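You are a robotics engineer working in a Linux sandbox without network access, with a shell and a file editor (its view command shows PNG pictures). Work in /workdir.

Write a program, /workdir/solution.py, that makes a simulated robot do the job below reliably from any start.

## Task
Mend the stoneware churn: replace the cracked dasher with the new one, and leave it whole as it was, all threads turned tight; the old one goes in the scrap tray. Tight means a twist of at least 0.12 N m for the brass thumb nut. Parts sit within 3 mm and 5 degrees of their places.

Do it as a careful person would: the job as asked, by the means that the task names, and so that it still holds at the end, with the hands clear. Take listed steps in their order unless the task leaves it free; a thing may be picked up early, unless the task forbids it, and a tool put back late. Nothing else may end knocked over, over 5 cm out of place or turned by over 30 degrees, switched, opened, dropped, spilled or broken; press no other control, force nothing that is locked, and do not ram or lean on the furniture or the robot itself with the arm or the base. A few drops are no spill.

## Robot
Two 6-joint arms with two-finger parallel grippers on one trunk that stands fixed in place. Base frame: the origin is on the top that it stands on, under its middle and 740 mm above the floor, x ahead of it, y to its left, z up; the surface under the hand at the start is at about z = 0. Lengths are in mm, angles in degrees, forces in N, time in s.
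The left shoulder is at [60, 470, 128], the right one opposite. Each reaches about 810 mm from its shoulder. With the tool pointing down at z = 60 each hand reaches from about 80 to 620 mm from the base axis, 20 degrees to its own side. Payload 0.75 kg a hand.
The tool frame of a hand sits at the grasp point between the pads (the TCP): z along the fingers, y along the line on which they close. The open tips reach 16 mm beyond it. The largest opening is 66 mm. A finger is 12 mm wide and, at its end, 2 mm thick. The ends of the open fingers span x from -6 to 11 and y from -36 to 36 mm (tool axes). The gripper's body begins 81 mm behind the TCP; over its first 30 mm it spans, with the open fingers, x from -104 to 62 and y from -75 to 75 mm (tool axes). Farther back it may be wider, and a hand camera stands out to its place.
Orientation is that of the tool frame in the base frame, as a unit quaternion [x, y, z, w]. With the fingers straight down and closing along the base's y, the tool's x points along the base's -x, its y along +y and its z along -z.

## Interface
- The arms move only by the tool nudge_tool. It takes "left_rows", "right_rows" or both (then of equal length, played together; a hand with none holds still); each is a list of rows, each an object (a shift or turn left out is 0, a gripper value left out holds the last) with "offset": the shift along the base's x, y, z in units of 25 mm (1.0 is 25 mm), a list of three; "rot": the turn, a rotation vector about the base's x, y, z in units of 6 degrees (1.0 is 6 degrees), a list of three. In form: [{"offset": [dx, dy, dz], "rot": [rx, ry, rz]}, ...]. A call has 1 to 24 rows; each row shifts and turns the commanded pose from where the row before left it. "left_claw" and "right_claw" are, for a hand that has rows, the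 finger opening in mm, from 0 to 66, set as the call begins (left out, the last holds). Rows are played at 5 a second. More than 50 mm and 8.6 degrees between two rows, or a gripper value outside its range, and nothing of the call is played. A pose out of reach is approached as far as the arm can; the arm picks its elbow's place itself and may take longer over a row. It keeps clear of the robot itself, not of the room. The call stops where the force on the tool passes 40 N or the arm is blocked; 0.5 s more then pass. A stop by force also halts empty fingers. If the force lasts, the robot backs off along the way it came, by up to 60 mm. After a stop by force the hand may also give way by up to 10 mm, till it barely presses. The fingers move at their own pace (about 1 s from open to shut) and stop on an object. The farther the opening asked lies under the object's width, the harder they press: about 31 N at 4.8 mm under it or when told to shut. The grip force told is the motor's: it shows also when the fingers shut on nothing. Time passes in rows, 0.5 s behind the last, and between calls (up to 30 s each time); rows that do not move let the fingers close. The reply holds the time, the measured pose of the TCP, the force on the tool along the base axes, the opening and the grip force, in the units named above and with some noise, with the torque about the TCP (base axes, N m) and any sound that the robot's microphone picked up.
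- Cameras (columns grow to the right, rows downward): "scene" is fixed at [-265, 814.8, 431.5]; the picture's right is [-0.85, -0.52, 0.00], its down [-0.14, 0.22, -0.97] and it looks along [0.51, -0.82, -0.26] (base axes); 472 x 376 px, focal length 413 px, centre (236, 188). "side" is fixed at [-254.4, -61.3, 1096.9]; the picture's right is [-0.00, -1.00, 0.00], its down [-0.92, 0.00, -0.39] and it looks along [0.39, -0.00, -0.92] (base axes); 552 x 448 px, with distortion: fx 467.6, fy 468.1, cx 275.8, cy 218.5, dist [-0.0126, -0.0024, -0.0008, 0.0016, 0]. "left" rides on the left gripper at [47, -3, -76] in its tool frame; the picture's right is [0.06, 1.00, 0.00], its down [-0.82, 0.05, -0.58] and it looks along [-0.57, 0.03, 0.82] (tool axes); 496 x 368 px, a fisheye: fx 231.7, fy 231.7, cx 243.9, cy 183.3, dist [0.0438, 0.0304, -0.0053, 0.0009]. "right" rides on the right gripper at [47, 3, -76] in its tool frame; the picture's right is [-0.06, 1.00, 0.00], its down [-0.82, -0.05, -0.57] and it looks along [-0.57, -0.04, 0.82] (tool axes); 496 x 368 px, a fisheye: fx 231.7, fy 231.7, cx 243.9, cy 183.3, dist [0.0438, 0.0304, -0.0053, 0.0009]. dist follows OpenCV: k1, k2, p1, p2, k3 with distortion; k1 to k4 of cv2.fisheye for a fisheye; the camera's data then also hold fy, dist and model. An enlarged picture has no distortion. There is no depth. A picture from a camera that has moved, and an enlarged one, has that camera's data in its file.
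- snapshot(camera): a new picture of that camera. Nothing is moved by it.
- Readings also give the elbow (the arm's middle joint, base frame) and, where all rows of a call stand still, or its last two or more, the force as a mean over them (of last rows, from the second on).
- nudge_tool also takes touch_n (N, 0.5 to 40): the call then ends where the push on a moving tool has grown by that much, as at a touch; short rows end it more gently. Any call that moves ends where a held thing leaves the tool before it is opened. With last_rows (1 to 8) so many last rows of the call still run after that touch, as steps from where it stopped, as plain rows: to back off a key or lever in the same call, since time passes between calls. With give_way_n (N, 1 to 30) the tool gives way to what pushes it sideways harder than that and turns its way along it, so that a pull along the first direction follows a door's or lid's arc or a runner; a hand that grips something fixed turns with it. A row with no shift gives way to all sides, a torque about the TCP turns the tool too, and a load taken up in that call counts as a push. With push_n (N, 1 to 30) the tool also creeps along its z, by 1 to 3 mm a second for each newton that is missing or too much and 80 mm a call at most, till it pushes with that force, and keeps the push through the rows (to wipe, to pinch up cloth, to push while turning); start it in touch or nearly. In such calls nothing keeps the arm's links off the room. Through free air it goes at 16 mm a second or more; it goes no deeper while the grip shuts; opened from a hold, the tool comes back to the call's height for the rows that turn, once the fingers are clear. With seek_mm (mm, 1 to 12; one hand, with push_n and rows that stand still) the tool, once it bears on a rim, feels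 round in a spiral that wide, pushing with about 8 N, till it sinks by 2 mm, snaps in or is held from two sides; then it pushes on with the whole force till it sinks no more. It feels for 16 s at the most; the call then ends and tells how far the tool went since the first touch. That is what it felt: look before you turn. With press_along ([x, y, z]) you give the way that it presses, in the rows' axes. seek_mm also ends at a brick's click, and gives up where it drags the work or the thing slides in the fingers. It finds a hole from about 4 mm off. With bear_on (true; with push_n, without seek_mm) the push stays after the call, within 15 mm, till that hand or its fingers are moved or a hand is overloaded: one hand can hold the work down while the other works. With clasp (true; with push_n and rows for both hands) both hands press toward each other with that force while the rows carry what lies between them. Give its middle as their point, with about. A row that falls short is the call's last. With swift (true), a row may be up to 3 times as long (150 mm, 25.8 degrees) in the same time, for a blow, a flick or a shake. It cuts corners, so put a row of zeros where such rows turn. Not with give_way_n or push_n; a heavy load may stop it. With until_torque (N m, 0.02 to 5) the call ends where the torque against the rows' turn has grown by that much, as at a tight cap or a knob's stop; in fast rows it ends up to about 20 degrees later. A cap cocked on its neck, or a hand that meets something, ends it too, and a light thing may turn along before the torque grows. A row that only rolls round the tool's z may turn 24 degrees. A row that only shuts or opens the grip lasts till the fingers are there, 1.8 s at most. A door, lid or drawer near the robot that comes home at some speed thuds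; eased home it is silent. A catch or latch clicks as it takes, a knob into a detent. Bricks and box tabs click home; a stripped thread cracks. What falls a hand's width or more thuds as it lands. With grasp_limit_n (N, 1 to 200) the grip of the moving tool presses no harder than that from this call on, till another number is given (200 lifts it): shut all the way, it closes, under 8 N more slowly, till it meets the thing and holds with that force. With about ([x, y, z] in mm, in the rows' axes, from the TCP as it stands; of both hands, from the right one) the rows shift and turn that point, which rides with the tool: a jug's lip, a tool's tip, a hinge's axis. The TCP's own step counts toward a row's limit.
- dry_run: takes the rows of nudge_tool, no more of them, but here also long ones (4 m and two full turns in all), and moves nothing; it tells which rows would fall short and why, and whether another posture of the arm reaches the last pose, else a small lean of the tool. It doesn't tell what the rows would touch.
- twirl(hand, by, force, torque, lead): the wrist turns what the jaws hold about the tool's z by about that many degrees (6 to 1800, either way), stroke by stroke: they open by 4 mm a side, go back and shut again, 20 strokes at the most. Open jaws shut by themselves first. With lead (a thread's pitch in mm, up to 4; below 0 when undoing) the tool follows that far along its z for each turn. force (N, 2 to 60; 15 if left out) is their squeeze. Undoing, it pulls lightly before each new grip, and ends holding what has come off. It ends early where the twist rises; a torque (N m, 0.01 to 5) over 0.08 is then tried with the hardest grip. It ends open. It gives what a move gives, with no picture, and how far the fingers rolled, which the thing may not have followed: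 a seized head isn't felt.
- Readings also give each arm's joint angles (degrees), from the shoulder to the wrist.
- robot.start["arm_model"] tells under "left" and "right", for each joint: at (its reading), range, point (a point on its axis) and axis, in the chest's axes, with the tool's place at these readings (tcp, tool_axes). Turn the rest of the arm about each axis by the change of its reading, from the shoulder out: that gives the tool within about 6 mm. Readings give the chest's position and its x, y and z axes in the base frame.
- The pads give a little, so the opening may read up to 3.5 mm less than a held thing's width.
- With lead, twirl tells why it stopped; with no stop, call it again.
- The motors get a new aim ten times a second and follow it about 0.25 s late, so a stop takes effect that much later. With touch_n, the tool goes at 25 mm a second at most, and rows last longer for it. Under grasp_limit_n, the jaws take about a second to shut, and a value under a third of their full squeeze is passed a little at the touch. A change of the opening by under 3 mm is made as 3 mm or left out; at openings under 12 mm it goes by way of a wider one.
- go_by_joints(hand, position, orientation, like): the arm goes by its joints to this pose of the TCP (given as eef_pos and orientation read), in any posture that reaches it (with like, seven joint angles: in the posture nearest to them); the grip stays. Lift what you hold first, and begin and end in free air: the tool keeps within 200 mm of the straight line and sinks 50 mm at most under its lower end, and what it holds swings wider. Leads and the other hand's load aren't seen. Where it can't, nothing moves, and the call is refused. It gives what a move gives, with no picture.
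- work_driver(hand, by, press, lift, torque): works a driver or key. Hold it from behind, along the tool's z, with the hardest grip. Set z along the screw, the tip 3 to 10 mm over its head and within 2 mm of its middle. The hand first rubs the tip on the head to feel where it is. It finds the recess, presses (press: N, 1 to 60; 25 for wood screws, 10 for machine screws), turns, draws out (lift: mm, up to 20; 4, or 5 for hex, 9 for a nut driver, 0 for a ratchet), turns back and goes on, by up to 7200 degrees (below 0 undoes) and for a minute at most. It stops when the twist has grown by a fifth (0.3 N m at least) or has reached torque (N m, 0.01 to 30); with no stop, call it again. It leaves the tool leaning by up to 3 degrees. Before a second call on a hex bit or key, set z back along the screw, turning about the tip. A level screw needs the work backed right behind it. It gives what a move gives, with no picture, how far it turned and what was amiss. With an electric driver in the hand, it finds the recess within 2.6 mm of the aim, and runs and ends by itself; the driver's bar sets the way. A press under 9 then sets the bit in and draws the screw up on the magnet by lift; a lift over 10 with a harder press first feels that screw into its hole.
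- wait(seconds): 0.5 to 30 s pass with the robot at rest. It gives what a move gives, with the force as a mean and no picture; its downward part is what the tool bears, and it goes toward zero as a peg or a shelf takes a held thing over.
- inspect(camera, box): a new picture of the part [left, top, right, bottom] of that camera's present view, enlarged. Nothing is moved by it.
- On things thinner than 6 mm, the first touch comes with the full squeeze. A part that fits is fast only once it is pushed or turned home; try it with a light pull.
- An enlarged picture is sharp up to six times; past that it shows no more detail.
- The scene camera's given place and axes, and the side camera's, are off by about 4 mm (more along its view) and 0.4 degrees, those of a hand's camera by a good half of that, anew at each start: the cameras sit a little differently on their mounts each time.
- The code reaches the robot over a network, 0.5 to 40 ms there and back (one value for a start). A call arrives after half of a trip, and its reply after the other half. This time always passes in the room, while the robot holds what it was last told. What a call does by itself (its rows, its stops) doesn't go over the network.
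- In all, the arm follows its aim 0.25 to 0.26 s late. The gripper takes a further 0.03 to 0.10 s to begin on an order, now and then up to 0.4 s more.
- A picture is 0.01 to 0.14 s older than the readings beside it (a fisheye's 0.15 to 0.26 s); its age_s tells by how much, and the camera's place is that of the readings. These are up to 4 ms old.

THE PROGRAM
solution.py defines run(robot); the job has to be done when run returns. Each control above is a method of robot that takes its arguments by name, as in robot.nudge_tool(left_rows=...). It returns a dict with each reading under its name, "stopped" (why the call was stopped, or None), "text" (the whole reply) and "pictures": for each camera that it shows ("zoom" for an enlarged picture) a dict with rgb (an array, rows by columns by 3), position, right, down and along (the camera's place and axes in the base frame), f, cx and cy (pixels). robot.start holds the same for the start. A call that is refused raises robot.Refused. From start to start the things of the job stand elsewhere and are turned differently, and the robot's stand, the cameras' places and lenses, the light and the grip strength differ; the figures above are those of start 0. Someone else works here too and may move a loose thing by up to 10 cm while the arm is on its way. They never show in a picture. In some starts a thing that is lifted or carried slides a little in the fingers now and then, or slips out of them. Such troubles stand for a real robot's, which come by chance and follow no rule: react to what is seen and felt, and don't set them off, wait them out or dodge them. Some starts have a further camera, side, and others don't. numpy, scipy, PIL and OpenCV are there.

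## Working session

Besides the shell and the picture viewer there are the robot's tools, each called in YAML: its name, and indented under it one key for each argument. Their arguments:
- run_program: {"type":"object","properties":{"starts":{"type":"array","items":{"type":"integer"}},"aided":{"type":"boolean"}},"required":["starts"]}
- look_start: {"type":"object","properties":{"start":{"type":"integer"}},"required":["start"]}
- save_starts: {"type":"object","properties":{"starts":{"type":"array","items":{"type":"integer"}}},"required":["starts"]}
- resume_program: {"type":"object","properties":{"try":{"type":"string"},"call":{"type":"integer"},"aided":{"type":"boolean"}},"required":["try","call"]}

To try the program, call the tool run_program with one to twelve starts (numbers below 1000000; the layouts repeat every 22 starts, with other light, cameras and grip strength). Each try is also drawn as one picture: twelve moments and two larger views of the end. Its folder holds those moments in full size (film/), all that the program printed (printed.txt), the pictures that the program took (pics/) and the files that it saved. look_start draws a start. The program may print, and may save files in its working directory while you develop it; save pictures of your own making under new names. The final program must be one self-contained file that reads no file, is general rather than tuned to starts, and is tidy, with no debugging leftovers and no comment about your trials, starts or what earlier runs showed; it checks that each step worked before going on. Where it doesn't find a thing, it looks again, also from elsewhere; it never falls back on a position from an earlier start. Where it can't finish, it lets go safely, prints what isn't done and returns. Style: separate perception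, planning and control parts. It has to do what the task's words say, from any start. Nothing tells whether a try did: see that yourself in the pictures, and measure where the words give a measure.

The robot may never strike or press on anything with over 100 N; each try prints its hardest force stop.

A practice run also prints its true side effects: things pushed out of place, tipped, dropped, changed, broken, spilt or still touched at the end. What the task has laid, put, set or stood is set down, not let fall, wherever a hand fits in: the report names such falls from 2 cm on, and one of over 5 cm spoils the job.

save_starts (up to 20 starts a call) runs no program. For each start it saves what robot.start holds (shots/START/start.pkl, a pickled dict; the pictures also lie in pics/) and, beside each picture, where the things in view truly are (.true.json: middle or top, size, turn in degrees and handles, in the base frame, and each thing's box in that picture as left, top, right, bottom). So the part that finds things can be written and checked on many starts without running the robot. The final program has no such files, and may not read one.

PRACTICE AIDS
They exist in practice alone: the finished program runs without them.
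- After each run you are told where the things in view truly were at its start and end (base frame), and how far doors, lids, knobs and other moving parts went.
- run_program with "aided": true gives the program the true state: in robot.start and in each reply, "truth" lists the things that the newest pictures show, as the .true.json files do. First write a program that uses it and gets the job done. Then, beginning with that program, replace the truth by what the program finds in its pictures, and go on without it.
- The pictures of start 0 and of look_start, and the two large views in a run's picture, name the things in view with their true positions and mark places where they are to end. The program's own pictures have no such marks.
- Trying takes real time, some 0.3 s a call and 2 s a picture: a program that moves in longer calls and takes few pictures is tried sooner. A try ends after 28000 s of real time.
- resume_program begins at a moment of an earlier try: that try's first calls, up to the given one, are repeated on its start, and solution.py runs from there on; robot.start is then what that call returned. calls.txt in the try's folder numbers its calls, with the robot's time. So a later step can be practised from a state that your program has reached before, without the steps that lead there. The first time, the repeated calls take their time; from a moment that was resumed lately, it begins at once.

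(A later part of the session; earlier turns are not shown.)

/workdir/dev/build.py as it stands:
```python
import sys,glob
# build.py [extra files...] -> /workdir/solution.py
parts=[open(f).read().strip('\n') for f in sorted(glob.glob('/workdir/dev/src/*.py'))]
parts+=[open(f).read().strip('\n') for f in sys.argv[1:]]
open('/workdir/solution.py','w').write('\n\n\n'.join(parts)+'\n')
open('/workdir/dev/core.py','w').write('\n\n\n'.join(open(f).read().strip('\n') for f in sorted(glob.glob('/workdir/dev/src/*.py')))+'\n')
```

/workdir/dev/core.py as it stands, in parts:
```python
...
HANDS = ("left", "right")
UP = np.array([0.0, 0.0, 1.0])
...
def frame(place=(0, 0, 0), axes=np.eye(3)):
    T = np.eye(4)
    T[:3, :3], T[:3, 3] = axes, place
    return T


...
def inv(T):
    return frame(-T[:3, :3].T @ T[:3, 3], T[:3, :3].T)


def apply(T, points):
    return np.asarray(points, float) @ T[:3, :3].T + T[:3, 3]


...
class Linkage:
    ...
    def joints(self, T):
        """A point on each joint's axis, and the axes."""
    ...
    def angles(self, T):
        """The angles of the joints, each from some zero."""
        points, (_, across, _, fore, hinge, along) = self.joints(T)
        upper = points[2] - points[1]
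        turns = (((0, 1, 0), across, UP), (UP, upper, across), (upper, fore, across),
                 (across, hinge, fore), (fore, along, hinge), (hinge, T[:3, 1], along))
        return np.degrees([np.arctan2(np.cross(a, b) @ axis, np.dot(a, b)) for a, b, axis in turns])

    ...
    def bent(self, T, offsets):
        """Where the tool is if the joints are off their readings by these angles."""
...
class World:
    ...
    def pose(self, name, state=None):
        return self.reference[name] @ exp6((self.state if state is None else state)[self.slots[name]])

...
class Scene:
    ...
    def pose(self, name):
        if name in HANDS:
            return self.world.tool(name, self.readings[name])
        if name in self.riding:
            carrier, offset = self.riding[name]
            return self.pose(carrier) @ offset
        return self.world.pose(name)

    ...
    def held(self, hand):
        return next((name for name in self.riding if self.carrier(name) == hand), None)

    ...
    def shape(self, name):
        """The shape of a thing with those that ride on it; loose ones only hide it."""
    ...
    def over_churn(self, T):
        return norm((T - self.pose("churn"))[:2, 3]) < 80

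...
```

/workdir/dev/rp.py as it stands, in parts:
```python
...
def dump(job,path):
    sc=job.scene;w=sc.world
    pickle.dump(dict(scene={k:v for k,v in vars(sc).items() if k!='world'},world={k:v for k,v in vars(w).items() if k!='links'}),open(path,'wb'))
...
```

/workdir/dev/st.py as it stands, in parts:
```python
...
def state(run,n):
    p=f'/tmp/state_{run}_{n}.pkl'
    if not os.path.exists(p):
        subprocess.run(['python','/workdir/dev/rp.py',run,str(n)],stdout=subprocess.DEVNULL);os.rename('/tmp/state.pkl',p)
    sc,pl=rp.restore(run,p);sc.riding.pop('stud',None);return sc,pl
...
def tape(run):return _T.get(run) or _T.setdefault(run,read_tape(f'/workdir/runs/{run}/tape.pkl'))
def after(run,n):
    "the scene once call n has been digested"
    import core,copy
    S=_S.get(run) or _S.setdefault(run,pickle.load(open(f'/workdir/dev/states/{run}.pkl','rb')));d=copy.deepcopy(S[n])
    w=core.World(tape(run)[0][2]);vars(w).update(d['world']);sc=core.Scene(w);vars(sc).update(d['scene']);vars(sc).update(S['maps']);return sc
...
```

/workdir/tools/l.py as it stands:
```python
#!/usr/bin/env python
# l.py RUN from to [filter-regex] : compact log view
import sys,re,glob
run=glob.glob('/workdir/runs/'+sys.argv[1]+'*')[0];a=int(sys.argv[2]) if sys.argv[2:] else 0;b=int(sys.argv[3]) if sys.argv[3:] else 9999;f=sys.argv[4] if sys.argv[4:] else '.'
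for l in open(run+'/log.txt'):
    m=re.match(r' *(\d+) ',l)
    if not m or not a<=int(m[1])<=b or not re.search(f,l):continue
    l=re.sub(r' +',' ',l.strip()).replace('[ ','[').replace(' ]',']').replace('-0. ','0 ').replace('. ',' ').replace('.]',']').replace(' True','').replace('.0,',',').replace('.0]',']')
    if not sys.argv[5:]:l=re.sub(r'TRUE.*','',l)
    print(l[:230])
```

```bash
cd /workdir; grep -l "seek" dev/*.py dev/src*/*.py runs/*/calls.txt 2>/dev/null; grep -h "seek" runs/*/calls.txt | cut -c1-400 | head; cat dev/tape.py; head -c 1500 runs/024_start27/calls.txt
```

```text
# ---- record / replay ----
import os,pickle,json
def _pack(r):
    r=dict(r)
    if r.get('pictures'): r['pictures']={k:{**p,'rgb':cv2.imencode('.png',np.ascontiguousarray(p['rgb']))[1]} for k,p in r['pictures'].items()}
    return r
def _unpack(r):
    r=dict(r)
    if r.get('pictures'): r['pictures']={k:{**p,'rgb':cv2.imdecode(p['rgb'],1)} for k,p in r['pictures'].items()}
    return r
def read_tape(path):
    out=[]
    with open(path,'rb') as f:
        while True:
            try: out.append(pickle.load(f))
            except EOFError: return out
class TapeEnd(BaseException): pass
class Tape:
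    def __init__(s,robot,src=None,upto=None):
        s.robot=robot;s.old=[];s.n=0
        s.Refused=getattr(robot,'Refused',KeyError)
        if robot is not None and os.path.exists('/workdir/dev/resume.txt') and robot.start.get('t',1)>0.5:
            src,upto=open('/workdir/dev/resume.txt').read().split();upto=int(upto)
        if src: s.old=read_tape(f'/workdir/runs/{src}/tape.pkl')[:None if upto is None else upto+1]
        s.f=open('tape.pkl','wb') if robot is not None else None
        s.start=_unpack(s.old[0][2]) if s.old else robot.start
        s.save('start',{},s.start)
    def save(s,name,kw,r):
        if s.f: pickle.dump((name,kw,_pack(r)),s.f);s.f.flush()
    def __getattr__(s,name):
        def call(**kw):
            s.n+=1
            if s.n<len(s.old):
                assert s.old[s.n][0]==name,(s.n,name,s.old[s.n][0])
                r=_unpack(s.old[s.n][2])
            elif s.robot is None: raise TapeEnd()
            else:
                try:r=getattr(s.robot,name)(**kw)
                except s.Refused as e:
                    s.save(name,kw,{'refused':str(e)});log('REFUSED',name,str(e)[:200]);raise
            s.save(name,kw,r)
            if 'refused' in r:raise s.Refused(r['refused'])
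            return r
        return call
_run=run
def run(robot):
    global TAPE
    TAPE=Tape(robot)
    _run(TAPE)
1 0.9 s go_by_joints
2 2.4 s nudge_tool
3 3.1 s go_by_joints
4 6.0 s nudge_tool
5 10.0 s nudge_tool
6 10.0 s snapshot
7 13.4 s nudge_tool
8 13.4 s snapshot
9 15.9 s nudge_tool
10 15.9 s snapshot
11 18.7 s nudge_tool
12 18.7 s snapshot
13 19.8 s nudge_tool
14 23.8 s nudge_tool
15 23.8 s snapshot
16 27.2 s nudge_tool
17 27.2 s snapshot
18 29.7 s nudge_tool
19 29.7 s snapshot
20 32.5 s nudge_tool
21 32.5 s snapshot
22 34.9 s nudge_tool
23 39.2 s nudge_tool
24 39.2 s snapshot
25 46.8 s nudge_tool
26 51.1 s nudge_tool
27 51.1 s snapshot
28 61.3 s nudge_tool
29 61.3 s snapshot
30 66.7 s nudge_tool
31 66.7 s snapshot
32 71.5 s nudge_tool
33 76.5 s nudge_tool
34 76.5 s snapshot
35 80.1 s nudge_tool
36 80.1 s snapshot
37 83.4 s nudge_tool
38 83.4 s snapshot
39 87.0 s nudge_tool
40 87.0 s snapshot
41 87.2 s inspect
42 88.2 s nudge_tool
43 88.9 s nudge_tool
44 89.6 s nudge_tool
45 90.4 s nudge_tool
46 91.3 s nudge_tool
47 94.6 s nudge_tool
48 98.7 s nudge_tool
49 98.7 s snapshot
50 99.5 s nudge_tool
51 100.5 s nudge_tool
52 103.9 s nudge_tool
53 108.0 s nudge_tool
54 108.0 s snapshot
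55 109.1 s nudge_tool
56 112.4 s nudge_tool
57 116.5 s nudge_tool
58 116.5 s snapshot
59 117.6 s nudge_tool
60 121.1 s nudge_tool
61 125.2 s nudge_tool
62 125.2 s snapshot
63 126.3 s nudge_tool
64 129.7 s nudge_tool
65 133.8 s nudge_tool
66 133.8 s snapshot
67 134.7 s nudge_tool
68 135.6 s nudge_tool
69 138.9 s nudge_tool
70 143.0 s nudge_tool
71 143.0 s snapshot
72 144.1 s nudge_tool
73 147.6 s nudge_tool
```

```bash
cd /workdir/dev; cat t_aim.py; python ../tools/l.py 024_start24 340 400 '#|>|X|travel' 1| cut -c1-220
```

```text
# the nut's aim if the crank is measured in the picture of regard, and the churn observed again
from st import *
np.set_printoptions(precision=1,suppress=True,linewidth=200)
for run,ns in (('021_start5',[382]),('022_start31',[324]),('022_start37',[391]),('023_start23',[842,863,887,914,940,962]),('023_start26',[759])):
    t=tape(run)
    for n0 in ns:
        n=next(k for k in range(n0+1,n0+9) if t[k][0]=='snapshot');sc=after(run,n);s=sight(run,n,sc)
        if not hasattr(sc,'loose'):sc.loose=set()
        ok=sc.measure(s,'crank');C=sc.pose('churn');c=apply(sc.pose('crank'),7*UP)-apply(C,136*UP)
        E=[];ch=None
        for k in range(n+1,n+14):
            if k>=len(t)-1 or t[k][0]!='nudge_tool':continue
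            tr={x['name']:x for x in t[k][2].get('truth') or []};s2=after(run,k)
            if s2.carrier('nut') not in HANDS or 'brass thumb nut' not in tr:continue
            P=s2.pose('nut');rel=apply(P,6*UP)-apply(s2.pose('churn'),(P[2,3]+6)*UP)
            if 153<P[2,3]<168:E.append(rel[:2]-(np.array(tr['brass thumb nut']['centre'][:2])-truth(run,k)['stoneware churn']['centre'][:2]))
        b=np.mean(E,0) if E else np.zeros(2)*np.nan
        print(run,n,ok,'bias',b,len(E),'crank at',c,'tilt %.1f'%tilt_of(sc.pose('crank')),'left',b-c[:2],'seen %.2f'%sc.showing(s,'crank')[1])
        K=sc.pose('crank');print('    in crank frame',K[:2,:2].T@(b-c[:2]),'axis leans',K[:2,:2].T@K[:2,2]*10)
        stud=Shape().lathe([(0, 142), (3, 142), (3, 152), (2.1, 153), (0, 153)], count=12, rungs=6, weights=[0, 1, 1])
        T=sc.relative(s,'churn')@upright(*(inv(C)[:3,:3]@c)[:2]);bl=sc.blockers(s,'churn')
        f=s.view.fit(stud,T,covariance(1,1,.3,.01,.01,.01),bl);P=sc.camera(s)@f.pose
        print('    stud m %.2f s %.2f'%(f.match,f.seen),'left',b-(apply(P,150*UP)-apply(C,150*UP))[:2])
340 # measure new dasher m 0.90 s 0.85 <[119.7 -88.2 47.9]|15 t0.3> d [-0.2 0 0.5 -0.1 0 0.1] off <[16 0 83.2]|82 t9.7> TRUE(339) [123, -89] z[47, 159] yaw -165.0 tilt 0
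340 > fit_on left new dasher
340 > regard left churn <[181.3 65.5 261.7]|64 t9.7>
341  l travel <[181.1 64.6 261.3]|110 t9.6> F [5 -14 6] Tz -0.06 op 20.9
342 # observe churn m 0.95 s 0.63 <[182.3 67.6 0]|-18 t0.0> d [0.4 0.5 0 0 0 0] TRUE(341) [187, 67] z[0, 153] yaw -17.0 tilt 0
343  l travel <[182 65.4 250]|65 t9.7> F [5 -14 6] Tz -0.04 op 20.9
344 # measure new dasher m 0.89 s 0.85 <[182.6 67.2 165.2]|-17 t0.1> d [0 0.1 -0.1 0.1 0 0] off <[16.1 0 83.3]|82 t9.7> TRUE(343) [186, 66] z[165, 277] yaw 163.0 tilt 0
345 # observe churn m 0.86 s 0.40 <[182.4 67.7 0]|-18 t0.0> d [0.1 0.1 0 0 0 0] TRUE(343) [187, 67] z[0, 153] yaw -17.0 tilt 0
346  l s5.0 <[182.1 65.3 244.2]|64 t9.7> [5 -14 5] gap 2.4 [-0.2 0.6] lag 0.0 push -0
347  l s2.0 <[182.1 65.7 240.8]|64 t9.7> [4 -13 5] gap -1.0 [-0.2 0.2] lag 0.0 push -1
348  l s3.0 <[182.3 65.3 236.8]|64 t9.7> [4 -13 5] gap 32.0 [-0.4 0.6] lag 0.0 push -0
349  l s3.0 <[182.2 65.5 233.1]|64 t9.7> [5 -13 6] gap 28.3 [-0.3 0.3] lag 0.0 push 0
350  l s3.0 <[182.4 65.5 229.1]|64 t9.7> [4 -12 4] gap 24.3 [-0.5 0.4] lag 0.0 push -1
351  l s3.0 <[182.6 65.5 225.1]|64 t9.7> [4 -13 4] gap 20.3 [-0.7 0.4] lag 0.0 push -1
352  l s3.0 <[182.2 65.7 220.9]|64 t9.7> [4 -13 5] gap 16.1 [-0.3 0.1] lag 0.0 push -1
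353  l s3.0 <[182 66.1 217.1]|64 t9.9> [5 -13 4] gap 12.3 [0.5 -0.3] lag 0.0 push -2
354  l s3.0 <[182.8 66.1 213.2]|64 t9.7> [5 -13 3] gap 8.4 [-0.8 -0.3] lag 0.0 push -2
355  l s3.0 <[182.6 66.4 209.8]|64 t9.7> [4 -11 4] gap 5.0 [-0.5 -0.7] lag 0.0 push -2
356  l s3.0 <[182.4 65.8 206]|64 t10.1> [5 -12 5] gap 1.2 [-0.4 0.6] lag 0.0 push -1
357  l s16.0 <[181.8 66.7 189.7]|64 t10.0> [0 -2 4] gap 68.9 [0.5 -0.5] lag 0.0 push -1
358  l s16.0 <[181.6 66.7 172.7]|64 t10.1> [0 -2 3] gap 51.8 [0.9 -0.4] lag 0.0 push -2
359  l s16.0 <[181.9 66.6 156.4]|64 t10.0> [0 -2 4] gap 35.6 [0.2 -0.3] lag 0.0 push -2
360  l s16.0 <[181.9 66.1 139.8]|64 t9.8> [1 -2 4] gap 19.0 [0.1 -0.2] lag 0.0 push -2
361  l s11.4 <[182.2 66.2 127]|64 t9.9> [1 -2 4] gap 6.2 [-0.2 -0] lag 0.0 push -1
362  l s5.0 <[182 66.1 121]|64 t9.8> [1 -2 4] gap 0.2 [0 -0.2] lag 0.0 push -1
363  l s3.0 <[181.7 66.2 118.5]|64 t9.9> [0 -1 4] gap 7.7 [0.5 -0.2] lag 0.5 push -1
364  l s3.0 <[181.7 65.6 115.4]|65 t10.0> [1 -2 4] gap 4.6 [0.4 0.7] lag 0.0 push -1
365  l s3.0 <[182 65.8 114.3]|65 t10.1> [1 -2 12] gap 3.5 [0 0.7] lag 1.9 push 6
365 > let_go left new dasher
366  l relax <[182 65.8 114.4]|65 t10.3> F [2 -6 3] Tz -0.07 op 20.9
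367  l let_go <[186.8 76.2 168.6]|65 t9.7> F [-1 0 -6] Tz -0.03 op 41.8
368 # observe churn m 0.52 s 0.63 <[182.1 68.3 0]|-18 t0.0> d [-0.5 0.5 0 0 0 0.1] TRUE(367) [187, 67] z[0, 153] yaw -17.0 tilt 0
369 # measure new dasher m 0.86 s 0.85 <[182.7 68.2 30]|-17 t0.1> d [0.6 0.1 0 0 0.1 0.4] off <[0.6 0.1 30]|1 t0.1> TRUE(367) [187, 67] z[30, 141] yaw 163.0 tilt 0
369 > attempt step lid
369 > bring lid churn
369 > take_hold left lid <[242.6 269.3 36.5]|132 t0.0>
370  l travel <[243 269.9 106.3]|133 t0.2> F [0 -1 5] Tz -0.01 op 63.8
371 # observe lid m 0.96 s 0.97 <[241.5 270.8 -0]|12 t0.0> d [0.2 0 0 0 0 -0] TRUE(370) [246, 271] z[0, 28] yaw 14.0 tilt 0
372  l s25.0 <[243.1 268.8 82.1]|133 t0.3> [1 -1 5] gap 45.7 [-0.3 0.5] lag 0.0 push -1
373  l s25.0 <[243.2 268.7 57.2]|132 t0.1> [0 -2 5] gap 20.7 [-0.3 0.6] lag 0.0 push -0
374  l pause <[243.3 268.8 56.4]|132 t0.1> F [0 -1 5] Tz -0.02 op 63.8
375 # observe lid m 0.94 s 0.88 <[241.5 270.7 -0]|12 t0.0> d [0 -0.1 0 0 0 -0] TRUE(374) [246, 271] z[0, 28] yaw 14.0 tilt 0
376  l s11.9 <[242.3 269.7 44.8]|133 t0.1> [2 -1 4] gap 8.4 [0.6 -0.5] lag 0.0 push -1
377  l s5.0 <[242.6 268.8 38.2]|132 t0.1> [1 -2 5] gap 1.8 [0.3 0.4] lag 0.0 push -1
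378  l s2.0 <[243 270 35.1]|132 t0.5> [1 -2 6] gap -1.4 [-0.2 -0.8] lag 0.0 push 0
379  l relax <[243.1 270 35.2]|132 t0.6> F [-1 4 0] Tz -0.01 op 45.2
379 > lift left lid
380  l s4.0 <[241.3 271.7 35.7]|132 t1.4> [-1 1 -8] gap 44.5 [1.8 -1.7] lag 3.5 push -1
381  l s4.0 <[242.3 271 38.2]|132 t1.0> [1 1 -9] gap 41.9 [0.7 -1] lag 4.9 push 0
382  l s4.0 <[243 269.3 43.1]|132 t0.5> [-1 -1 -8] gap 37.0 [0.1 0.7] lag 0.0 push -1
383  l s22.0 <[243.6 271.3 63.8]|132 t1.1> [0 0 -9] gap 36.4 [-0.5 -1.3] lag 0.0 push 0
384  l s21.8 <[243.4 270.5 85.6]|132 t0.8> [-1 -1 -8] gap 14.5 [-0.3 -0.5] lag 0.0 push -1
385  l pause <[243.5 270.4 86.1]|132 t0.8> F [0 0 -10] Tz 0.01 op 45.2
386 # measure lid m 0.96 s 0.74 <[242.3 271.8 51.3]|12 t0.2> d [0.5 0.4 0.4 -0.1 -0.2 -0] off <[1.6 -0.4 34.8]|120 t0.6> TRUE(385) [247, 271] z[51, 80] yaw 14.0 tilt 0
386 > regard left churn <[183.5 66 211.9]|103 t0.6>
387  l travel <[348.1 103.8 207.6]|103 t1.1> F [-10 12 -8] Tz 0.04 op 45.2
388 # observe churn m 0.91 s 0.65 <[182.1 68.2 0.1]|-17 t0.0> d [-0.2 0.2 0 0 0 0.3] TRUE(387) [187, 67] z[0, 153] yaw -17.0 tilt 0
389 # measure new dasher m 0.85 s 0.90 <[182.5 68.2 30.1]|-17 t0.1> d [-0.3 0 0 -0.1 -0.1 -0.3] off <[0.3 0 30]|0 t0.1> TRUE(387) [187, 67] z[30, 141] yaw 163.0 tilt 0
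390  l travel <[183.1 66.4 197.9]|103 t1.0> F [5 -14 2] Tz -0.05 op 45.2
391 # measure lid m 0.93 s 0.74 <[182.6 68.4 163.2]|-18 t0.4> d [0 0 0.1 0 0 0] off <[1.6 -0.4 34.7]|120 t0.7> TRUE(390) [189, 69] z[162, 192] yaw -16.0 tilt 1
391 X slip [0 0 0.1 0 0 0]
392 # observe churn False m 0.00 s 0.00 <[182.1 68.2 0.1]|-17 t0.0> d [0 0 0 0 0 0] TRUE(390) [187, 67] z[0, 153] yaw -17.0 tilt 0
393  l s5.0 <[185.5 67 192.3]|103 t1.4> [5 -13 4] gap 0.5 [-0.4 -0.3] lag 0.0 push -2
394  l s3.0 <[185.7 66.9 189.7]|103 t1.5> [5 -13 3] gap 32.8 [-0.6 -0.2] lag 0.3 push -3
395  l s3.0 <[184.3 66.9 185.2]|103 t1.1> [3 -10 0] gap 28.3 [1 -0.1] lag 0.0 push -5
396  l s3.0 <[185.9 67.2 182.8]|103 t1.5> [4 -11 2] gap 25.9 [-0.9 -0.3] lag 0.6 push -4
397  l s3.0 <[185.7 66.9 178.8]|103 t1.5> [3 -11 2] gap 22.0 [-0.8 0] lag 0.0 push -3
398  l s3.0 <[184.9 66.8 176.3]|103 t1.1> [4 -11 2] gap 19.5 [0.3 0.3] lag 0.5 push -3
399  l s3.0 <[184.8 66.7 175.8]|103 t1.1> [4 -12 7] gap 19.0 [0.4 0.6] lag 3.0 push 1
400  l s3.0 <[185 66.9 175.7]|103 t1.2> [0 -6 4] gap 18.9 [0.2 0.7] lag 5.9 push -1
```

```bash
cd /workdir/dev; for f in t_joint.py t_inn.py t_bias.py t_obs2.py rec_states.py; do echo "== $f"; cat $f | cut -c1-220; done
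```

```text
== t_joint.py
import sys,pickle,numpy as np
from core import *
from t_fric import tape
np.set_printoptions(precision=2,suppress=True,linewidth=200)
def angles(link,T):
    P,A=link.joints(T);up,fo=P[2]-P[1],A[3];ac=A[1];out=np.cross(ac,UP)
    a=np.degrees(np.arctan2(up@out,up[2]));b=np.degrees(np.arctan2(fo@out,fo[2]))
    sa=lambda u,v,ax:np.degrees(np.arctan2(np.cross(u,v)@ax,u@v))
    return np.array([bearing(out),a,b-a,sa(ac,A[4],fo),sa(fo,A[5],A[4]),sa(A[4],T[:3,1],A[5])])
def rd(r,h):return frame(r[h+'_eef_pos'],Rotation.from_quat(r[h+'_orientation']).as_matrix())
def series(run):
    t=tape(run);L={h:Linkage(t[0][2],h) for h in HANDS};C={h:rd(t[0][2],h) for h in HANDS};Q={h:angles(L[h],C[h]) for h in HANDS};out=[]
    for h in HANDS:
        C[h]=hand_at(C[h][:3,3]+(-.5,0,4.5),yaw_of(C[h]))
    for n,(name,kw,r) in enumerate(t):
        if name!='nudge_tool':continue
        h='left' if 'left_rows' in kw else 'right'
        for row in kw[h+'_rows']:C[h]=frame(C[h][:3,3]+25*np.array(row.get('offset',(0,0,0))),turn(6*np.array(row.get('rot',(0,0,0))))@C[h][:3,:3])
        T=rd(r,h)
        if r['stopped']:C[h]=T
        q=angles(L[h],T);e=wrap(angles(L[h],C[h])-q);P,A=L[h].joints(T);F=np.array(r[h+'_force'])
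        out.append(dict(n=n,h=h,q=q,e=e,dq=wrap(q-Q[h]),T=T,C=C[h],F=F,M=np.array(r[h+'_wrist_torque']),P=P,A=A,ja=np.array(r[h+'_joint angles']),tw=np.array([a@np.cross((P[3]-p)/1000,F) for p,a in zip(P,A)])[:3],tt=np.a
    return out
if __name__=='__main__':
    for s in series(sys.argv[1]):
        if int(sys.argv[2])<=s['n']<=int(sys.argv[3]):print(s['n'],s['h'][0],'dq',s['dq'][[0,1,2,4]],'e',s['e'],'tw',s['tw'],'dP',(s['C']-s['T'])[:3,3].round(1))
== t_inn.py
# t_inn.py RUN: a loose fit of the churn against the filter's belief before and after each picture
import sys,re;from st import *
np.set_printoptions(precision=1,suppress=True,linewidth=200)
run=sys.argv[1];t=tape(run);last={}
ns=[(int(m[1]),m[2]) for l in open(f'/workdir/runs/{run}/log.txt') if (m:=re.match(r' *(\d+) +# observe (.*?) (True|False)',l))]
for n,name in ns:
    sc=after(run,n);sc.loose=getattr(sc,'loose',set());s=sight(run,n,sc);q=sc.world.links[s.hand].angles(s.reading);dq=wrap(q-last.get(s.hand,q));last[s.hand]=q
    b=after(run,n-1)
    if name!='churn' or 'churn' not in b.standing or np.abs(dq[:5]).max()<float(sys.argv[2]):continue
    T1=sc.relative(s,name);T0=b.relative(s,name);top=140*UP
    sc.loose|=set(sc.riding)-{'lid'}
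    doubt=turning_about(inv(T1)[:3,3],covariance([2]*3,[.7]*3))
    f=s.view.fit(sc.shape(name),T1,doubt,sc.blockers(s,name));f=s.view.fit(sc.shape(name),f.pose,doubt,sc.blockers(s,name))
    L=np.eye(6);L[:3,3:]=np.radians(np.cross(np.eye(3),-top));sd=np.sqrt(np.diag(L@f.doubt@L.T))
    e=lambda T:np.r_[apply(inv(f.pose)@T,top)-top,turn_of((inv(f.pose)@T)[:3,:3])[:2]]
    print(n,s.hand[0],(sc.held(s.hand) or '-')[:3],'dq',dq.round().astype(int),'m%.2f s%.2f'%(f.match,f.seen),'before',e(T0),'after',e(T1),'sd',sd[:3])
== t_bias.py
# t_bias.py RUN...: believed minus true place of the held part against the churn, while it hovers over it
import sys;from st import *
np.set_printoptions(precision=1,suppress=True,linewidth=200)
TN={'churn':'stoneware churn','new dasher':'new dasher','old dasher':'cracked dasher','lid':'wooden churn lid','crank':'red churn crank','nut':'brass thumb nut'}
for run in sys.argv[1:]:
    t=tape(run);c=None;groups=[];key=None;pics=0
    for n in range(40,len(t)-1):
        tr={x['name']:x for x in t[n][2].get('truth') or []};c=tr.get(TN['churn'],c)
        if t[n][0]!='nudge_tool':pics+=1;continue
        sc=after(run,n);h='left' if 'left_rows' in t[n][1] else 'right';part=sc.held(h)
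        if part not in('new dasher','nut','lid') or TN[part] not in tr or not c or 'new dasher' not in sc.riding:continue
        a=tr[TN[part]];P=sc.pose(part);C=sc.pose('churn');mid={'nut':6,'lid':14,'new dasher':55}[part]
        rel=apply(P,mid*UP)-apply(C,(P[2,3]+mid)*UP)
        if norm(rel[:2])>6 or not (153 if part!='lid' else 131)<P[2,3]<172:continue
        if (part,pics)!=key:key=(part,pics);groups.append([part,n,[]])
        groups[-1][2].append(rel[:2]-(np.array(a['centre'][:2])-c['centre'][:2]))
    print(run,*['%s@%d%s'%(p[:3],n,np.mean(e,0)) for p,n,e in groups if len(e)>2])
== t_obs2.py
# every observe of a run again with the present code, from the recorded state before it
import sys;from st import *
np.set_printoptions(precision=1,suppress=True,linewidth=200)
import re,time
for run in sys.argv[1:]:
    t=tape(run);last={};out=[]
    L={int(m[1]):(m[2],float(m[3])) for m in (re.match(r' *(\d+) +# observe ([a-z ]+?) (?:True|False) m (\S+)',l) for l in open(f'/workdir/runs/{run}/log.txt')) if m}
    for n,(name,m0) in L.items():
        if n>=len(t)-1:continue
        sc=after(run,n-1);s=sight(run,n,sc);p=last.get(s.hand);last[s.hand]=sc.world.links[s.hand].angles(s.reading)[:5]
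        if n<33 or name not in sc.standing or sc.carrier(name):continue
        sc.loose=set(getattr(sc,'loose',()))-{'old dasher'};sc.world.postures={s.hand:p} if p is not None else {}
        b=sc.relative(s,name);old=after(run,n);old.readings=sc.readings;o=old.relative(s,name) if name in old.standing else b
        sc.world.follow_posture(s.hand,s.reading);sc.world.loosen(name,[.3,.3,0,0,0,.3*bool(KINDS[name].period)])
        f=sc.world.observe(s,name,sc.shape(name),sc.blockers(s,name));a=sc.relative(s,name);g=KINDS[name].grip*UP
        d=apply(inv(o)@a,g)-g;out.append((f.match-m0,norm(d)))
        if norm(d)>1.5 or abs(f.match-m0)>.06 or not f.good:print(run,n,name,'m %.2f -> %.2f s %.2f'%(m0,f.match,f.seen),f.good,d)
    print(run,len(out),np.round(np.mean(out,0),3).tolist())
== rec_states.py
# rec_states.py RUN: replays a run with its own code and keeps the state before every call -> states/RUN.pkl
import sys,os,types,pickle,copy,shutil
run=sys.argv[1];d=f'/tmp/rs_{run}';shutil.rmtree(d,ignore_errors=True);os.makedirs(d);os.chdir(d)
m=types.ModuleType('sol');sys.modules['sol']=m;g=m.__dict__
exec(compile(open(f'/workdir/runs/{run}/solution.py').read(),'solution.py','exec'),g)
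jobs=[];init=g['Job'].__init__
def new(s,*a):init(s,*a);jobs.append(s)
g['Job'].__init__=new;S={};ga=g['Tape'].__getattr__
def get(s,name):
    if jobs:
        sc=jobs[0].scene
        S[s.n]=copy.deepcopy(dict(scene={k:v for k,v in vars(sc).items() if k not in('world','room','table')},world={k:v for k,v in vars(sc.world).items() if k!='links'}))
    return ga(s,name)
g['Tape'].__getattr__=get
g['TAPE']=g['Tape'](None,run,None)
try:g['_run'](g['TAPE'])
except g['TapeEnd']:pass
sc=jobs[0].scene;S['maps']=dict(room=sc.room,table=sc.table)
pickle.dump(S,open(f'/workdir/dev/states/{run}.pkl','wb'))
```

```bash
cd /workdir/dev; export OMP_NUM_THREADS=1 OPENBLAS_NUM_THREADS=1; python build.py >/dev/null; python - <<'E'
from st import *
t=tape('024_start27')
for n in (400,401,394):
    print(t[n][0],[ (x['name'],{k:v for k,v in x.items() if k not in('name','box')}) for x in t[n][2].get('truth') or []][:3])
print({k:v for k,v in t[400][2].items() if k not in('truth','pictures')})
print(t[0][2]['arm_model']['left'])
E
```

```text
nudge_tool [('stoneware churn', {'centre': [257.0, 8.0, 77.0], 'size': [180.0, 160.0, 153.0], 'yaw': -112.0, 'tilt': 0, 'foot_top_z': [0.0, 153.0]}), ('new dasher', {'centre': [257.0, 8.0, 86.0], 'size': [100.0, 100.0, 111.0], 'yaw': 68.0, 'tilt': 0, 'foot_top_z': [30.0, 141.0]}), ('wooden churn lid', {'centre': [257.0, 8.0, 167.0], 'size': [132.0, 132.0, 28.0], 'yaw': -112.0, 'tilt': 1, 'foot_top_z': [152.0, 182.0]})]
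nudge_tool [('stoneware churn', {'centre': [257.0, 8.0, 77.0], 'size': [180.0, 160.0, 153.0], 'yaw': -112.0, 'tilt': 0, 'foot_top_z': [0.0, 153.0]}), ('new dasher', {'centre': [257.0, 8.0, 86.0], 'size': [100.0, 100.0, 111.0], 'yaw': 68.0, 'tilt': 0, 'foot_top_z': [30.0, 141.0]}), ('wooden churn lid', {'centre': [258.0, 8.0, 162.0], 'size': [132.0, 132.0, 28.0], 'yaw': -112.0, 'tilt': 1, 'foot_top_z': [147.0, 177.0]})]
snapshot [('stoneware churn', {'centre': [257.0, 8.0, 77.0], 'size': [180.0, 160.0, 153.0], 'yaw': -112.0, 'tilt': 0, 'foot_top_z': [0.0, 153.0]}), ('new dasher', {'centre': [257.0, 8.0, 86.0], 'size': [100.0, 100.0, 111.0], 'yaw': 68.0, 'tilt': 0, 'foot_top_z': [30.0, 141.0]}), ('wooden churn lid', {'centre': [100.0, -59.0, 185.0], 'size': [132.0, 132.0, 28.0], 'yaw': -112.0, 'tilt': 1, 'foot_top_z': [170.0, 200.0]})]
{'stopped': None, 'text': "t: 444.1\nleft_eef_pos: [254.7, 4.6, 192.6]\nleft_orientation: [0.534, 0.84, -0.061, 0.075]\nleft_force: [6.0, -16.9, 2.3]\nleft_wrist_torque: [0.22, 0.03, 0.01]\nleft_opening: 43.9\nleft_grip_force: 32.8\nleft_joint angles: [67.0, 21.7, 0.0, 67.5, 0.9, 79.7, 1.9]\nleft_elbow: [124.9, 316.8, 385.1]\nright_eef_pos: [327.6, -447.5, 327.1]\nright_orientation: [-0.05, 0.999, 0.011, -0.004]\nright_force: [3.1, 0.2, 1.0]\nright_wrist_torque: [0.0, -0.08, 0.0]\nright_opening: 65.7\nright_grip_force: 0.0\nright_joint angles: [3.8, -14.1, 0.0, 86.0, 1.4, 108.6, -1.5]\nright_elbow: [44.9, -471.0, 433.9]\nleft joints allow a turn about the tool's z of: [170.0, -170.0]\nchest position: [-0.1, -0.0, 128.0]\nchest axes: [[1.0, 0.0, 0.0], [0.0, 1.0, 0.0], [0.0, 0.0, 1.0]]", 't': 444.1, 'left_eef_pos': [254.7, 4.6, 192.6], 'left_orientation': [0.534, 0.84, -0.061, 0.075], 'left_force': [6.0, -16.9, 2.3], 'left_wrist_torque': [0.22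, 0.03, 0.01], 'left_opening': 43.9, 'left_grip_force': 32.8, 'left_joint angles': [67.0, 21.7, 0.0, 67.5, 0.9, 79.7, 1.9], 'left_elbow': [124.9, 316.8, 385.1], 'right_eef_pos': [327.6, -447.5, 327.1], 'right_orientation': [-0.05, 0.999, 0.011, -0.004], 'right_force': [3.1, 0.2, 1.0], 'right_wrist_torque': [0.0, -0.08, 0.0], 'right_opening': 65.7, 'right_grip_force': 0.0, 'right_joint angles': [3.8, -14.1, 0.0, 86.0, 1.4, 108.6, -1.5], 'right_elbow': [44.9, -471.0, 433.9], "left joints allow a turn about the tool's z of": [170.0, -170.0], 'chest position': [-0.1, -0.0, 128.0], 'chest axes': [[1.0, 0.0, 0.0], [0.0, 1.0, 0.0], [0.0, 0.0, 1.0]]}
{'at': [0.12, -3.19, 0.0, 83.53, -0.08, 100.26, 0.18], 'range': [[-175.0, 175.0], [-104.0, 70.0], [0.0, 0.0], [2.0, 178.0], [-175.0, 175.0], [-105.0, 126.0], [-175.0, 175.0]], 'point': [[60.0, 470.0, -48.0], [60.0, 470.0, 0.0], [60.0, 470.0, 0.0], [102.8, 469.9, 302.9], [299.9, 469.5, 336.4], [398.5, 469.3, 353.2], [397.4, 469.4, 248.5]], 'axis': [[0.0, 0.0, -1.0], [0.0022, 1.0, 0.0], [0.0, 0.0, 0.0], [0.0022, 1.0, 0.0], [-0.9858, 0.0021, -0.1677], [0.0019, 1.0, 0.0014], [0.0105, -0.0014, 0.9999]], 'slides': [False, False, False, False, False, False, False], 'tcp': [396.5, 469.6, 153.5], 'tool_axes': [[-1.0, -0.0021, 0.0097], [-0.0021, 1.0, 0.0015], [-0.0097, 0.0014, -1.0]]}
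```

```bash
cd /workdir/dev; export OMP_NUM_THREADS=1 OPENBLAS_NUM_THREADS=1; cat > t_flex.py <<'E'
# true places of held parts against the readings: which further terms explain the arm's errors?
import sys,os;from st import *
np.set_printoptions(precision=2,suppress=True,linewidth=200)
TN={'new dasher':'new dasher','old dasher':'cracked dasher','lid':'wooden churn lid','nut':'brass thumb nut','crank':'red churn crank'}
def collect(run):
    t=tape(run);out=[];key=None;seg=0;lastq={};sign={h:np.zeros(6) for h in HANDS}
    for n in range(3,len(t)-1):
        if t[n][0]!='nudge_tool' or 'refused' in t[n][2]:continue
        r=t[n][2];h='left' if 'left_rows' in t[n][1] else 'right'
        try:sc=after(run,n)
        except KeyError:continue
        L=sc.world.links[h];R=frame(r[h+'_eef_pos'],Rotation.from_quat(r[h+'_orientation']).as_matrix())
        part=sc.held(h);tr={x['name']:x for x in r.get('truth') or []}
        if not part or TN[part] not in tr or part=='crank':
            if not part:key=None
            continue
        a=tr[TN[part]];P=sc.pose(part);H={'nut':12,'lid':28}.get(part,111)
        if part in sc.loose or a['tilt']>2:continue
        over=sc.over_churn(P)
        if a['foot_top_z'][0]<(12 if not over else 155 if part!='lid' else 143):
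            key=None;continue
        if key!=part:key=part;seg+=1
        pts,ax=L.joints(R);F=np.array(r[h+'_force']);M=np.array(r[h+'_wrist_torque'])
        tau=np.array([x@(M+np.cross((R[:3,3]-p)/1000,F)) for p,x in zip(pts,ax)])
        e=sc.world.state[sc.world.slots[h]];loc=apply(sc.riding[part][1],H/2*UP)
        f=lambda e:apply(frame(e[6:])@L.bent(R,e[:6]),loc)
        J=np.array([(f(e+.01*np.eye(9)[i])-f(e))/.01 for i in range(9)]).T
        true=np.r_[a['centre'][:2],(a['centre'][2]+np.mean(a['foot_top_z']))/2]
        out.append(dict(n=n,h=h,part=part,seg=seg,R=R,q=L.angles(R),tau=tau,J=J,e=e,res=true-f(e),pts=np.array(pts),ax=np.array(ax),P=f(e)))
    return out
if __name__=='__main__':
    for run in sys.argv[1:]:
        d=collect(run);pickle.dump(d,open(f'/tmp/flex_{run}.pkl','wb'));print(run,len(d),sum(x['h']=='left' for x in d),d[-1]['seg'])
E
(python t_flex.py 021_start5 021_start15 022_start31 022_start37 &  python t_flex.py 023_start23 023_start26 024_start24 024_start27; wait)
```

```text
021_start5 48 37 6
021_start15 28 7 5
022_start31 48 31 6
022_start37 59 6 8
023_start23 151 144 24
023_start26 119 0 23
024_start24 126 101 22
024_start27 85 54 22
```

```bash
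cd /workdir/dev; export OMP_NUM_THREADS=1 OPENBLAS_NUM_THREADS=1; cat > t_flex2.py <<'E'
import sys,glob,pickle,numpy as np
np.set_printoptions(precision=2,suppress=True,linewidth=200)
D=[]
for p in sorted(glob.glob('/tmp/flex_*.pkl')):
    for x in pickle.load(open(p,'rb')):x['run']=p[10:-4];D.append(x)
arms=sorted({(x['run'],x['h']) for x in D});segs=sorted({(x['run'],x['seg']) for x in D})
def grav(x):
    pts,ax=x['pts'],x['ax'];tcp=x['R'][:3,3];g=np.array([0,0,-9.81])
    com=tcp-110*x['R'][:3,2]+5*x['R'][:3,0]
    ms=[(1.0,(pts[1]+pts[2])/2,2),(1.0,(pts[2]+pts[3])/2,3),(.5,pts[3],4),(.8,com,6)]
    return np.array([sum(ax[j]@np.cross((c-pts[j])/1000,m*g) for m,c,k in ms if k>j) for j in range(6)])
def load(x):
    m={'lid':.15,'nut':.04}.get(x['part'],.1);return np.array([x['ax'][j]@np.cross((x['P']-x['pts'][j])/1000,[0,0,-9.81*m]) for j in range(6)])
def solve(terms,each=False,show=True):
    F=[np.hstack([np.zeros((3,0))]+[(x['J'][:,j]*f(x)[j])[:,None] for f,js in terms for j in js]) for x in D];k=F[0].shape[1]
    N=9*len(arms)+3*len(segs)+k*(len(arms) if each else 1);A=np.zeros((3*len(D),N));b=np.zeros(3*len(D))
    for i,x in enumerate(D):
        a=arms.index((x['run'],x['h']));s=9*len(arms)+3*segs.index((x['run'],x['seg']));r=slice(3*i,3*i+3)
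        A[r,9*a:9*a+9]=x['J'];A[r,s:s+3]=x['R'][:3,:3];o=9*len(arms)+3*len(segs)+k*a*each;A[r,o:o+k]=F[i];b[r]=x['res']+x['J']@x['e']
    pr=np.r_[np.tile([2,2,2,3,3,5,3,3,3],len(arms)),np.full(3*len(segs),.3),np.full(N-9*len(arms)-3*len(segs),1.)]
    H=A.T@A/.16+np.diag(1/pr**2);z=np.linalg.solve(H,A.T@b/.16);r=(b-A@z).reshape(-1,3);sd=np.sqrt(np.diag(np.linalg.inv(H)))
    o=9*len(arms)+3*len(segs)
    print('rms',np.sqrt((r**2).mean(0)),'seg %.2f'%z[9*len(arms):o].std(),'cost %.0f'%((r**2).sum()/.16+(z**2/pr**2).sum()),*(('coef',z[o:],'sd',sd[o:]) if not each else ()))
    if each and show:
        for a,n in enumerate(arms):print('  ',n,z[o+k*a:o+k*a+k],sd[o+k*a:o+k*a+k])
    return r
tau=lambda x:x['tau'];sg=lambda x:np.tanh(x['tau']/np.array([2,2,1,.1,.1,.05]));q=lambda x:np.radians(x['q'])
if __name__=='__main__':
    solve([]);print('tau');solve([(tau,range(5))]);print('sign');solve([(sg,range(5))]);print('grav');solve([(grav,(1,2,3,4))]);print('load');solve([(load,(1,2,3,4))])
    print('gain each');solve([(q,range(5))],True,False)
    print('grav each');solve([(grav,(1,2,3,4))],True,False)
    print('tau each');solve([(tau,range(5))],True,False)
E
python t_flex2.py
```

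```text
rms [0.31 0.33 0.63] seg 0.28 cost 2870 coef [] sd []
tau
rms [0.31 0.33 0.63] seg 0.28 cost 2837 coef [-0.01 -0.01 -0.    0.01  0.01] sd [0.01 0.   0.   0.04 0.  ]
sign
rms [0.31 0.33 0.62] seg 0.28 cost 2834 coef [-0.02 -0.01 -0.01  0.    0.02] sd [0.02 0.01 0.   0.01 0.01]
grav
rms [0.31 0.33 0.63] seg 0.28 cost 2867 coef [-0.    0.02 -0.11 -0.1 ] sd [0.   0.02 0.31 0.14]
load
rms [0.31 0.33 0.63] seg 0.27 cost 2845 coef [ 0.14 -0.04 -0.32  0.01] sd [0.03 0.06 0.75 0.49]
gain each
rms [0.3  0.32 0.58] seg 0.26 cost 2592
grav each
rms [0.31 0.32 0.59] seg 0.27 cost 2674
tau each
rms [0.3  0.32 0.59] seg 0.27 cost 2579
```

```bash
cd /workdir/dev; export OMP_NUM_THREADS=1 OPENBLAS_NUM_THREADS=1; cat src/20_shapes.py | sed -n 125,295p
```

```text
    """Which points have one of the solids between them and the eye."""
    if not solids:
        return np.zeros(len(points), bool)
    planes, first = stacked(solids)
    near = np.float32(planes[:, 3] + grow - planes[:, :3] @ eye)[:, None]
    far = np.float32(planes[:, 3:] + grow - planes[:, :3] @ points.T)
    share = far / (far - near + 1e-9)
    enter = np.maximum.reduceat(np.where(far < 0, np.where(near < 0, 2, share), 0), first)
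    leave = np.minimum.reduceat(np.where(near < 0, share, 1), first)
    return (enter < leave).any(0)


class Fit(NamedTuple):
    pose: np.ndarray
    doubt: np.ndarray   # covariance of the pose
    match: float        # share of the visible outline that lies on edges
    seen: float         # share of the outline that is visible

    @property
    def merit(self):
        """For comparing poses that hide more or less of a thing."""
        return self.match * np.sqrt(self.seen)

    @property
    def good(self):
        """Enough to confirm a thing where it is expected; the less of it shows, the better that has to match."""
        return self.match > 0.66 + 0.8 * max(0.25 - self.seen, 0) and self.seen > 0.08

    @property
    def sure(self):
        """Enough to tell a thing that was searched for."""
        return self.match > 0.71


class View:
    """A picture with its lens; its methods take points in the camera's frame."""

    def __init__(self, picture):
        self.rgb = np.asarray(picture["rgb"])
        self.size = np.array(self.rgb.shape[1::-1])
        axes = np.array([picture["right"], picture["down"], picture["along"]], float).T
        self.pose = frame(picture["position"], Rotation.from_matrix(axes).as_matrix())
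        self.focal = np.array([picture["f"], picture.get("fy", picture["f"])], float)
        self.centre = np.array([picture["cx"], picture["cy"]], float) - 0.5
        self.fisheye, self.dist = picture.get("model") == "fisheye", picture.get("dist")
        self.smooth = cv2.GaussianBlur(self.rgb.astype(np.float32), (0, 0), 0.7)

    def pixels(self, points):
        if self.fisheye:
            r = norm(points[..., :2]) + 1e-9
            angle = np.minimum(np.arctan2(r, points[..., 2]), 1.6)
            flat = points[..., :2] * (angle * np.polyval([*self.dist[::-1], 1], angle ** 2) / r)[..., None]
        else:
            flat = points[..., :2] / np.maximum(points[..., 2:], 1e-3)
            if self.dist is not None:
                flat = flat * np.polyval([*self.dist[1::-1], 1], np.minimum(norm(flat) ** 2, 2))[..., None]
        return flat * self.focal + self.centre

    def inside(self, pixels, margin=0):
        return ((pixels >= margin) & (pixels <= self.size - 1 - margin)).all(-1)

    def showing(self, shape, T):
        """The samples that the shape itself doesn't hide: points, tangents and weights."""
        eye = inv(T)[:3, 3]
        points, tangents, weights = shape.outline(eye, self.focal[0])
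        keep = np.flatnonzero(weights)
        keep = keep[~hidden(points[keep], eye, shape.solids, -0.15)]
        return points[keep], tangents[keep], weights[keep]

    def visible(self, shape, T, blockers):
        """The samples that the picture shows: points, tangents and weights, and their share of the outline."""
        points, tangents, weights = self.showing(shape, T)
        ahead = apply(T, points)
        pixels = self.pixels(ahead)
        weights = weights * np.minimum(norm(self.pixels(apply(T, points + tangents)) - pixels) / 4, 1)
        keep = np.flatnonzero(self.inside(pixels, 3) & (ahead[:, 2] > 5))
        keep = keep[~hidden(ahead[keep], np.zeros(3), blockers)]
        return points[keep], tangents[keep], weights[keep], weights[keep].sum() / (weights.sum() + 1e-9)

    def project(self, T, points, tangents):
        """Pixels of samples, and the normals of their edges in the picture."""
        pixels = self.pixels(apply(T, points))
        step = self.pixels(apply(T, points + 0.1 * tangents)) - pixels
        return pixels, unit(np.c_[-step[:, 1], step[:, 0]])

    def edges_near(self, pixels, normals, reach):
        """Offset and strength of the likeliest edge along each normal."""
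        offsets = np.arange(-reach - 1, reach + 1.01, 0.5)
        lines = pixels[:, None] + offsets[None, :, None] * normals[:, None]
        across = (normals[:, ::-1] * [1, -1])[:, None]
        profile = sum(cv2.remap(self.smooth, (lines + k * across).astype(np.float32), None, cv2.INTER_LINEAR,
                                borderMode=cv2.BORDER_REPLICATE) for k in (-1.5, 0, 1.5)) / 3
        slope, offsets = norm(profile[:, 2:] - profile[:, :-2]), offsets[1:-1]
        peak = (slope[:, 1:-1] >= slope[:, :-2]) & (slope[:, 1:-1] > slope[:, 2:])
        score = peak * np.sqrt(slope[:, 1:-1]) * np.exp(-0.5 * (offsets[1:-1] / (0.7 * reach)) ** 2)
        best, rows = score.argmax(1) + 1, np.arange(len(pixels))
        a, b, c = (slope[rows, best + k] for k in (-1, 0, 1))
        found = score.max(1) > 0
        return found * (offsets[best] + 0.25 * (a - c) / np.minimum(a - 2 * b + c, -1e-6)), found * b

    def table_colours(self):
        """The shares of red and blue, against green, in the pixels that look like the table."""
        hue, saturation, value = cv2.split(cv2.cvtColor(self.smooth / 255, cv2.COLOR_RGB2HSV))
        pixels = self.smooth[(55 < hue) & (hue < 170) & (saturation > 0.2) & (value > 0.15)]
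        return pixels / pixels[:, 1:2]

    def colours(self, balance):
        """For each kind of colour, a picture that is 1 where it shows, -1 where not, and 0 where it is black."""
        hue, saturation, value = cv2.split(cv2.cvtColor(np.float32(self.smooth * balance / 255), cv2.COLOR_RGB2HSV))
        green = (68 < hue) & (hue < 150) & (saturation > 0.25)
        masks = {"green": green, "not green": ~green, "grey": saturation <= 0.25,
                 "wood": (12 < hue) & (hue < 62) & (saturation > 0.33),
                 "red": (np.abs(wrap(hue)) < 16) & (saturation > 0.5)}
        return {name: np.float32((2 * mask - 1) * (value > 0.1)) for name, mask in masks.items()}

    def best_shift(self, pixels, normals, weights, reach):
        """The shift of a whole outline that brings most of it onto edges."""
        steps = np.linspace(-reach, reach, 2 * min(int(reach), 14) + 1)
        shifts = np.stack(np.meshgrid(steps, steps), -1).reshape(-1, 1, 2)
        sides = [cv2.remap(self.smooth, np.float32(pixels + shifts + k * normals), None, cv2.INTER_LINEAR,
                           borderMode=cv2.BORDER_REPLICATE) for k in (-1, 1)]
        scores = np.sqrt(np.minimum(norm(sides[0] - sides[1]), 80)) @ weights
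        return shifts[(scores * (1 - 0.15 * norm(shifts[:, 0]) / reach)).argmax(), 0]

    def fit(self, shape, guess, doubt, blockers=()):
        """Fit a shape, starting at a guessed pose with the covariance doubt."""
        def slopes(T, points, normals):
            moved = self.pixels(np.array([apply(T @ step, points) for step in SMALL_STEPS]))
            return ((moved - self.pixels(apply(T, points))) * normals).sum(2).T / SMALL_STEP

        T, prior = guess, np.linalg.inv(doubt)
        points, tangents, weights, seen = self.visible(shape, T, blockers)
        if weights.sum() < 6:
            return Fit(guess, doubt, 0.0, 0.0)
        pixels, normals = self.project(T, points, tangents)
        J = slopes(T, points, normals)
        reach = np.clip(2 + 2.5 * np.sqrt(((J @ doubt) * J).sum(1).mean()), 4, 42)
        offsets = normals @ self.best_shift(pixels, normals, weights, reach)
        T = T @ exp6(np.linalg.solve(J.T @ J + prior, J.T @ offsets))
        for stage, reach in enumerate(np.maximum(reach * np.array([0.3, 0.2, 0.1, 0.05, 0, 0]), [3, 3, 2, 2, 2, 2])):
            if stage % 3 == 0:
                points, tangents, weights, seen = self.visible(shape, T, blockers)
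                if weights.sum() < 6:
                    return Fit(guess, doubt, 0.0, 0.0)
            pixels, normals = self.project(T, points, tangents)
            J = slopes(T, points, normals)
            offsets, strength = self.edges_near(pixels, normals, round(reach))
            targets = pixels + offsets[:, None] * normals
            for k in range(4):
                miss = ((self.pixels(apply(T, points)) - targets) * normals).sum(1)
                tolerance = max(0.5, reach / (2 + 1.5 * k))
                trust = weights * np.clip((strength - 3) / 12, 0, 1) / (1 + (miss / tolerance) ** 2) ** 1.5
                information = (J.T * trust) @ J + prior
                T = T @ exp6(-np.linalg.solve(information, (J.T * trust) @ miss + prior @ log6(inv(guess) @ T)))
        matched = (np.abs(miss) < 1.0) & (strength > 5)
        return Fit(T, np.linalg.inv(information), weights @ matched / weights.sum(), seen)

    def fit_in_depth(self, shape, guess, doubt, blockers):
        """Fit a shape; after a middling match also start nearer and farther, as one rim may be taken for another."""
        fit = self.fit(shape, guess, doubt, blockers)
        if fit.match > 0.85:
            return fit
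        ray = unit(shape.edges[:, :3].mean(0) - inv(guess)[:3, 3])
        step = ray * min(np.sqrt(ray @ doubt[:3, :3] @ ray), 3)
        others = [self.fit(shape, guess @ frame(k * step), doubt, blockers) for k in (-4, -2, 2, 4)]
        other = max(others, key=lambda other: other.match)
        return other if other.match > fit.match + 0.04 else fit


SMALL_STEP = 0.01
SMALL_STEPS = [exp6(SMALL_STEP * step) for step in np.eye(6)]
```

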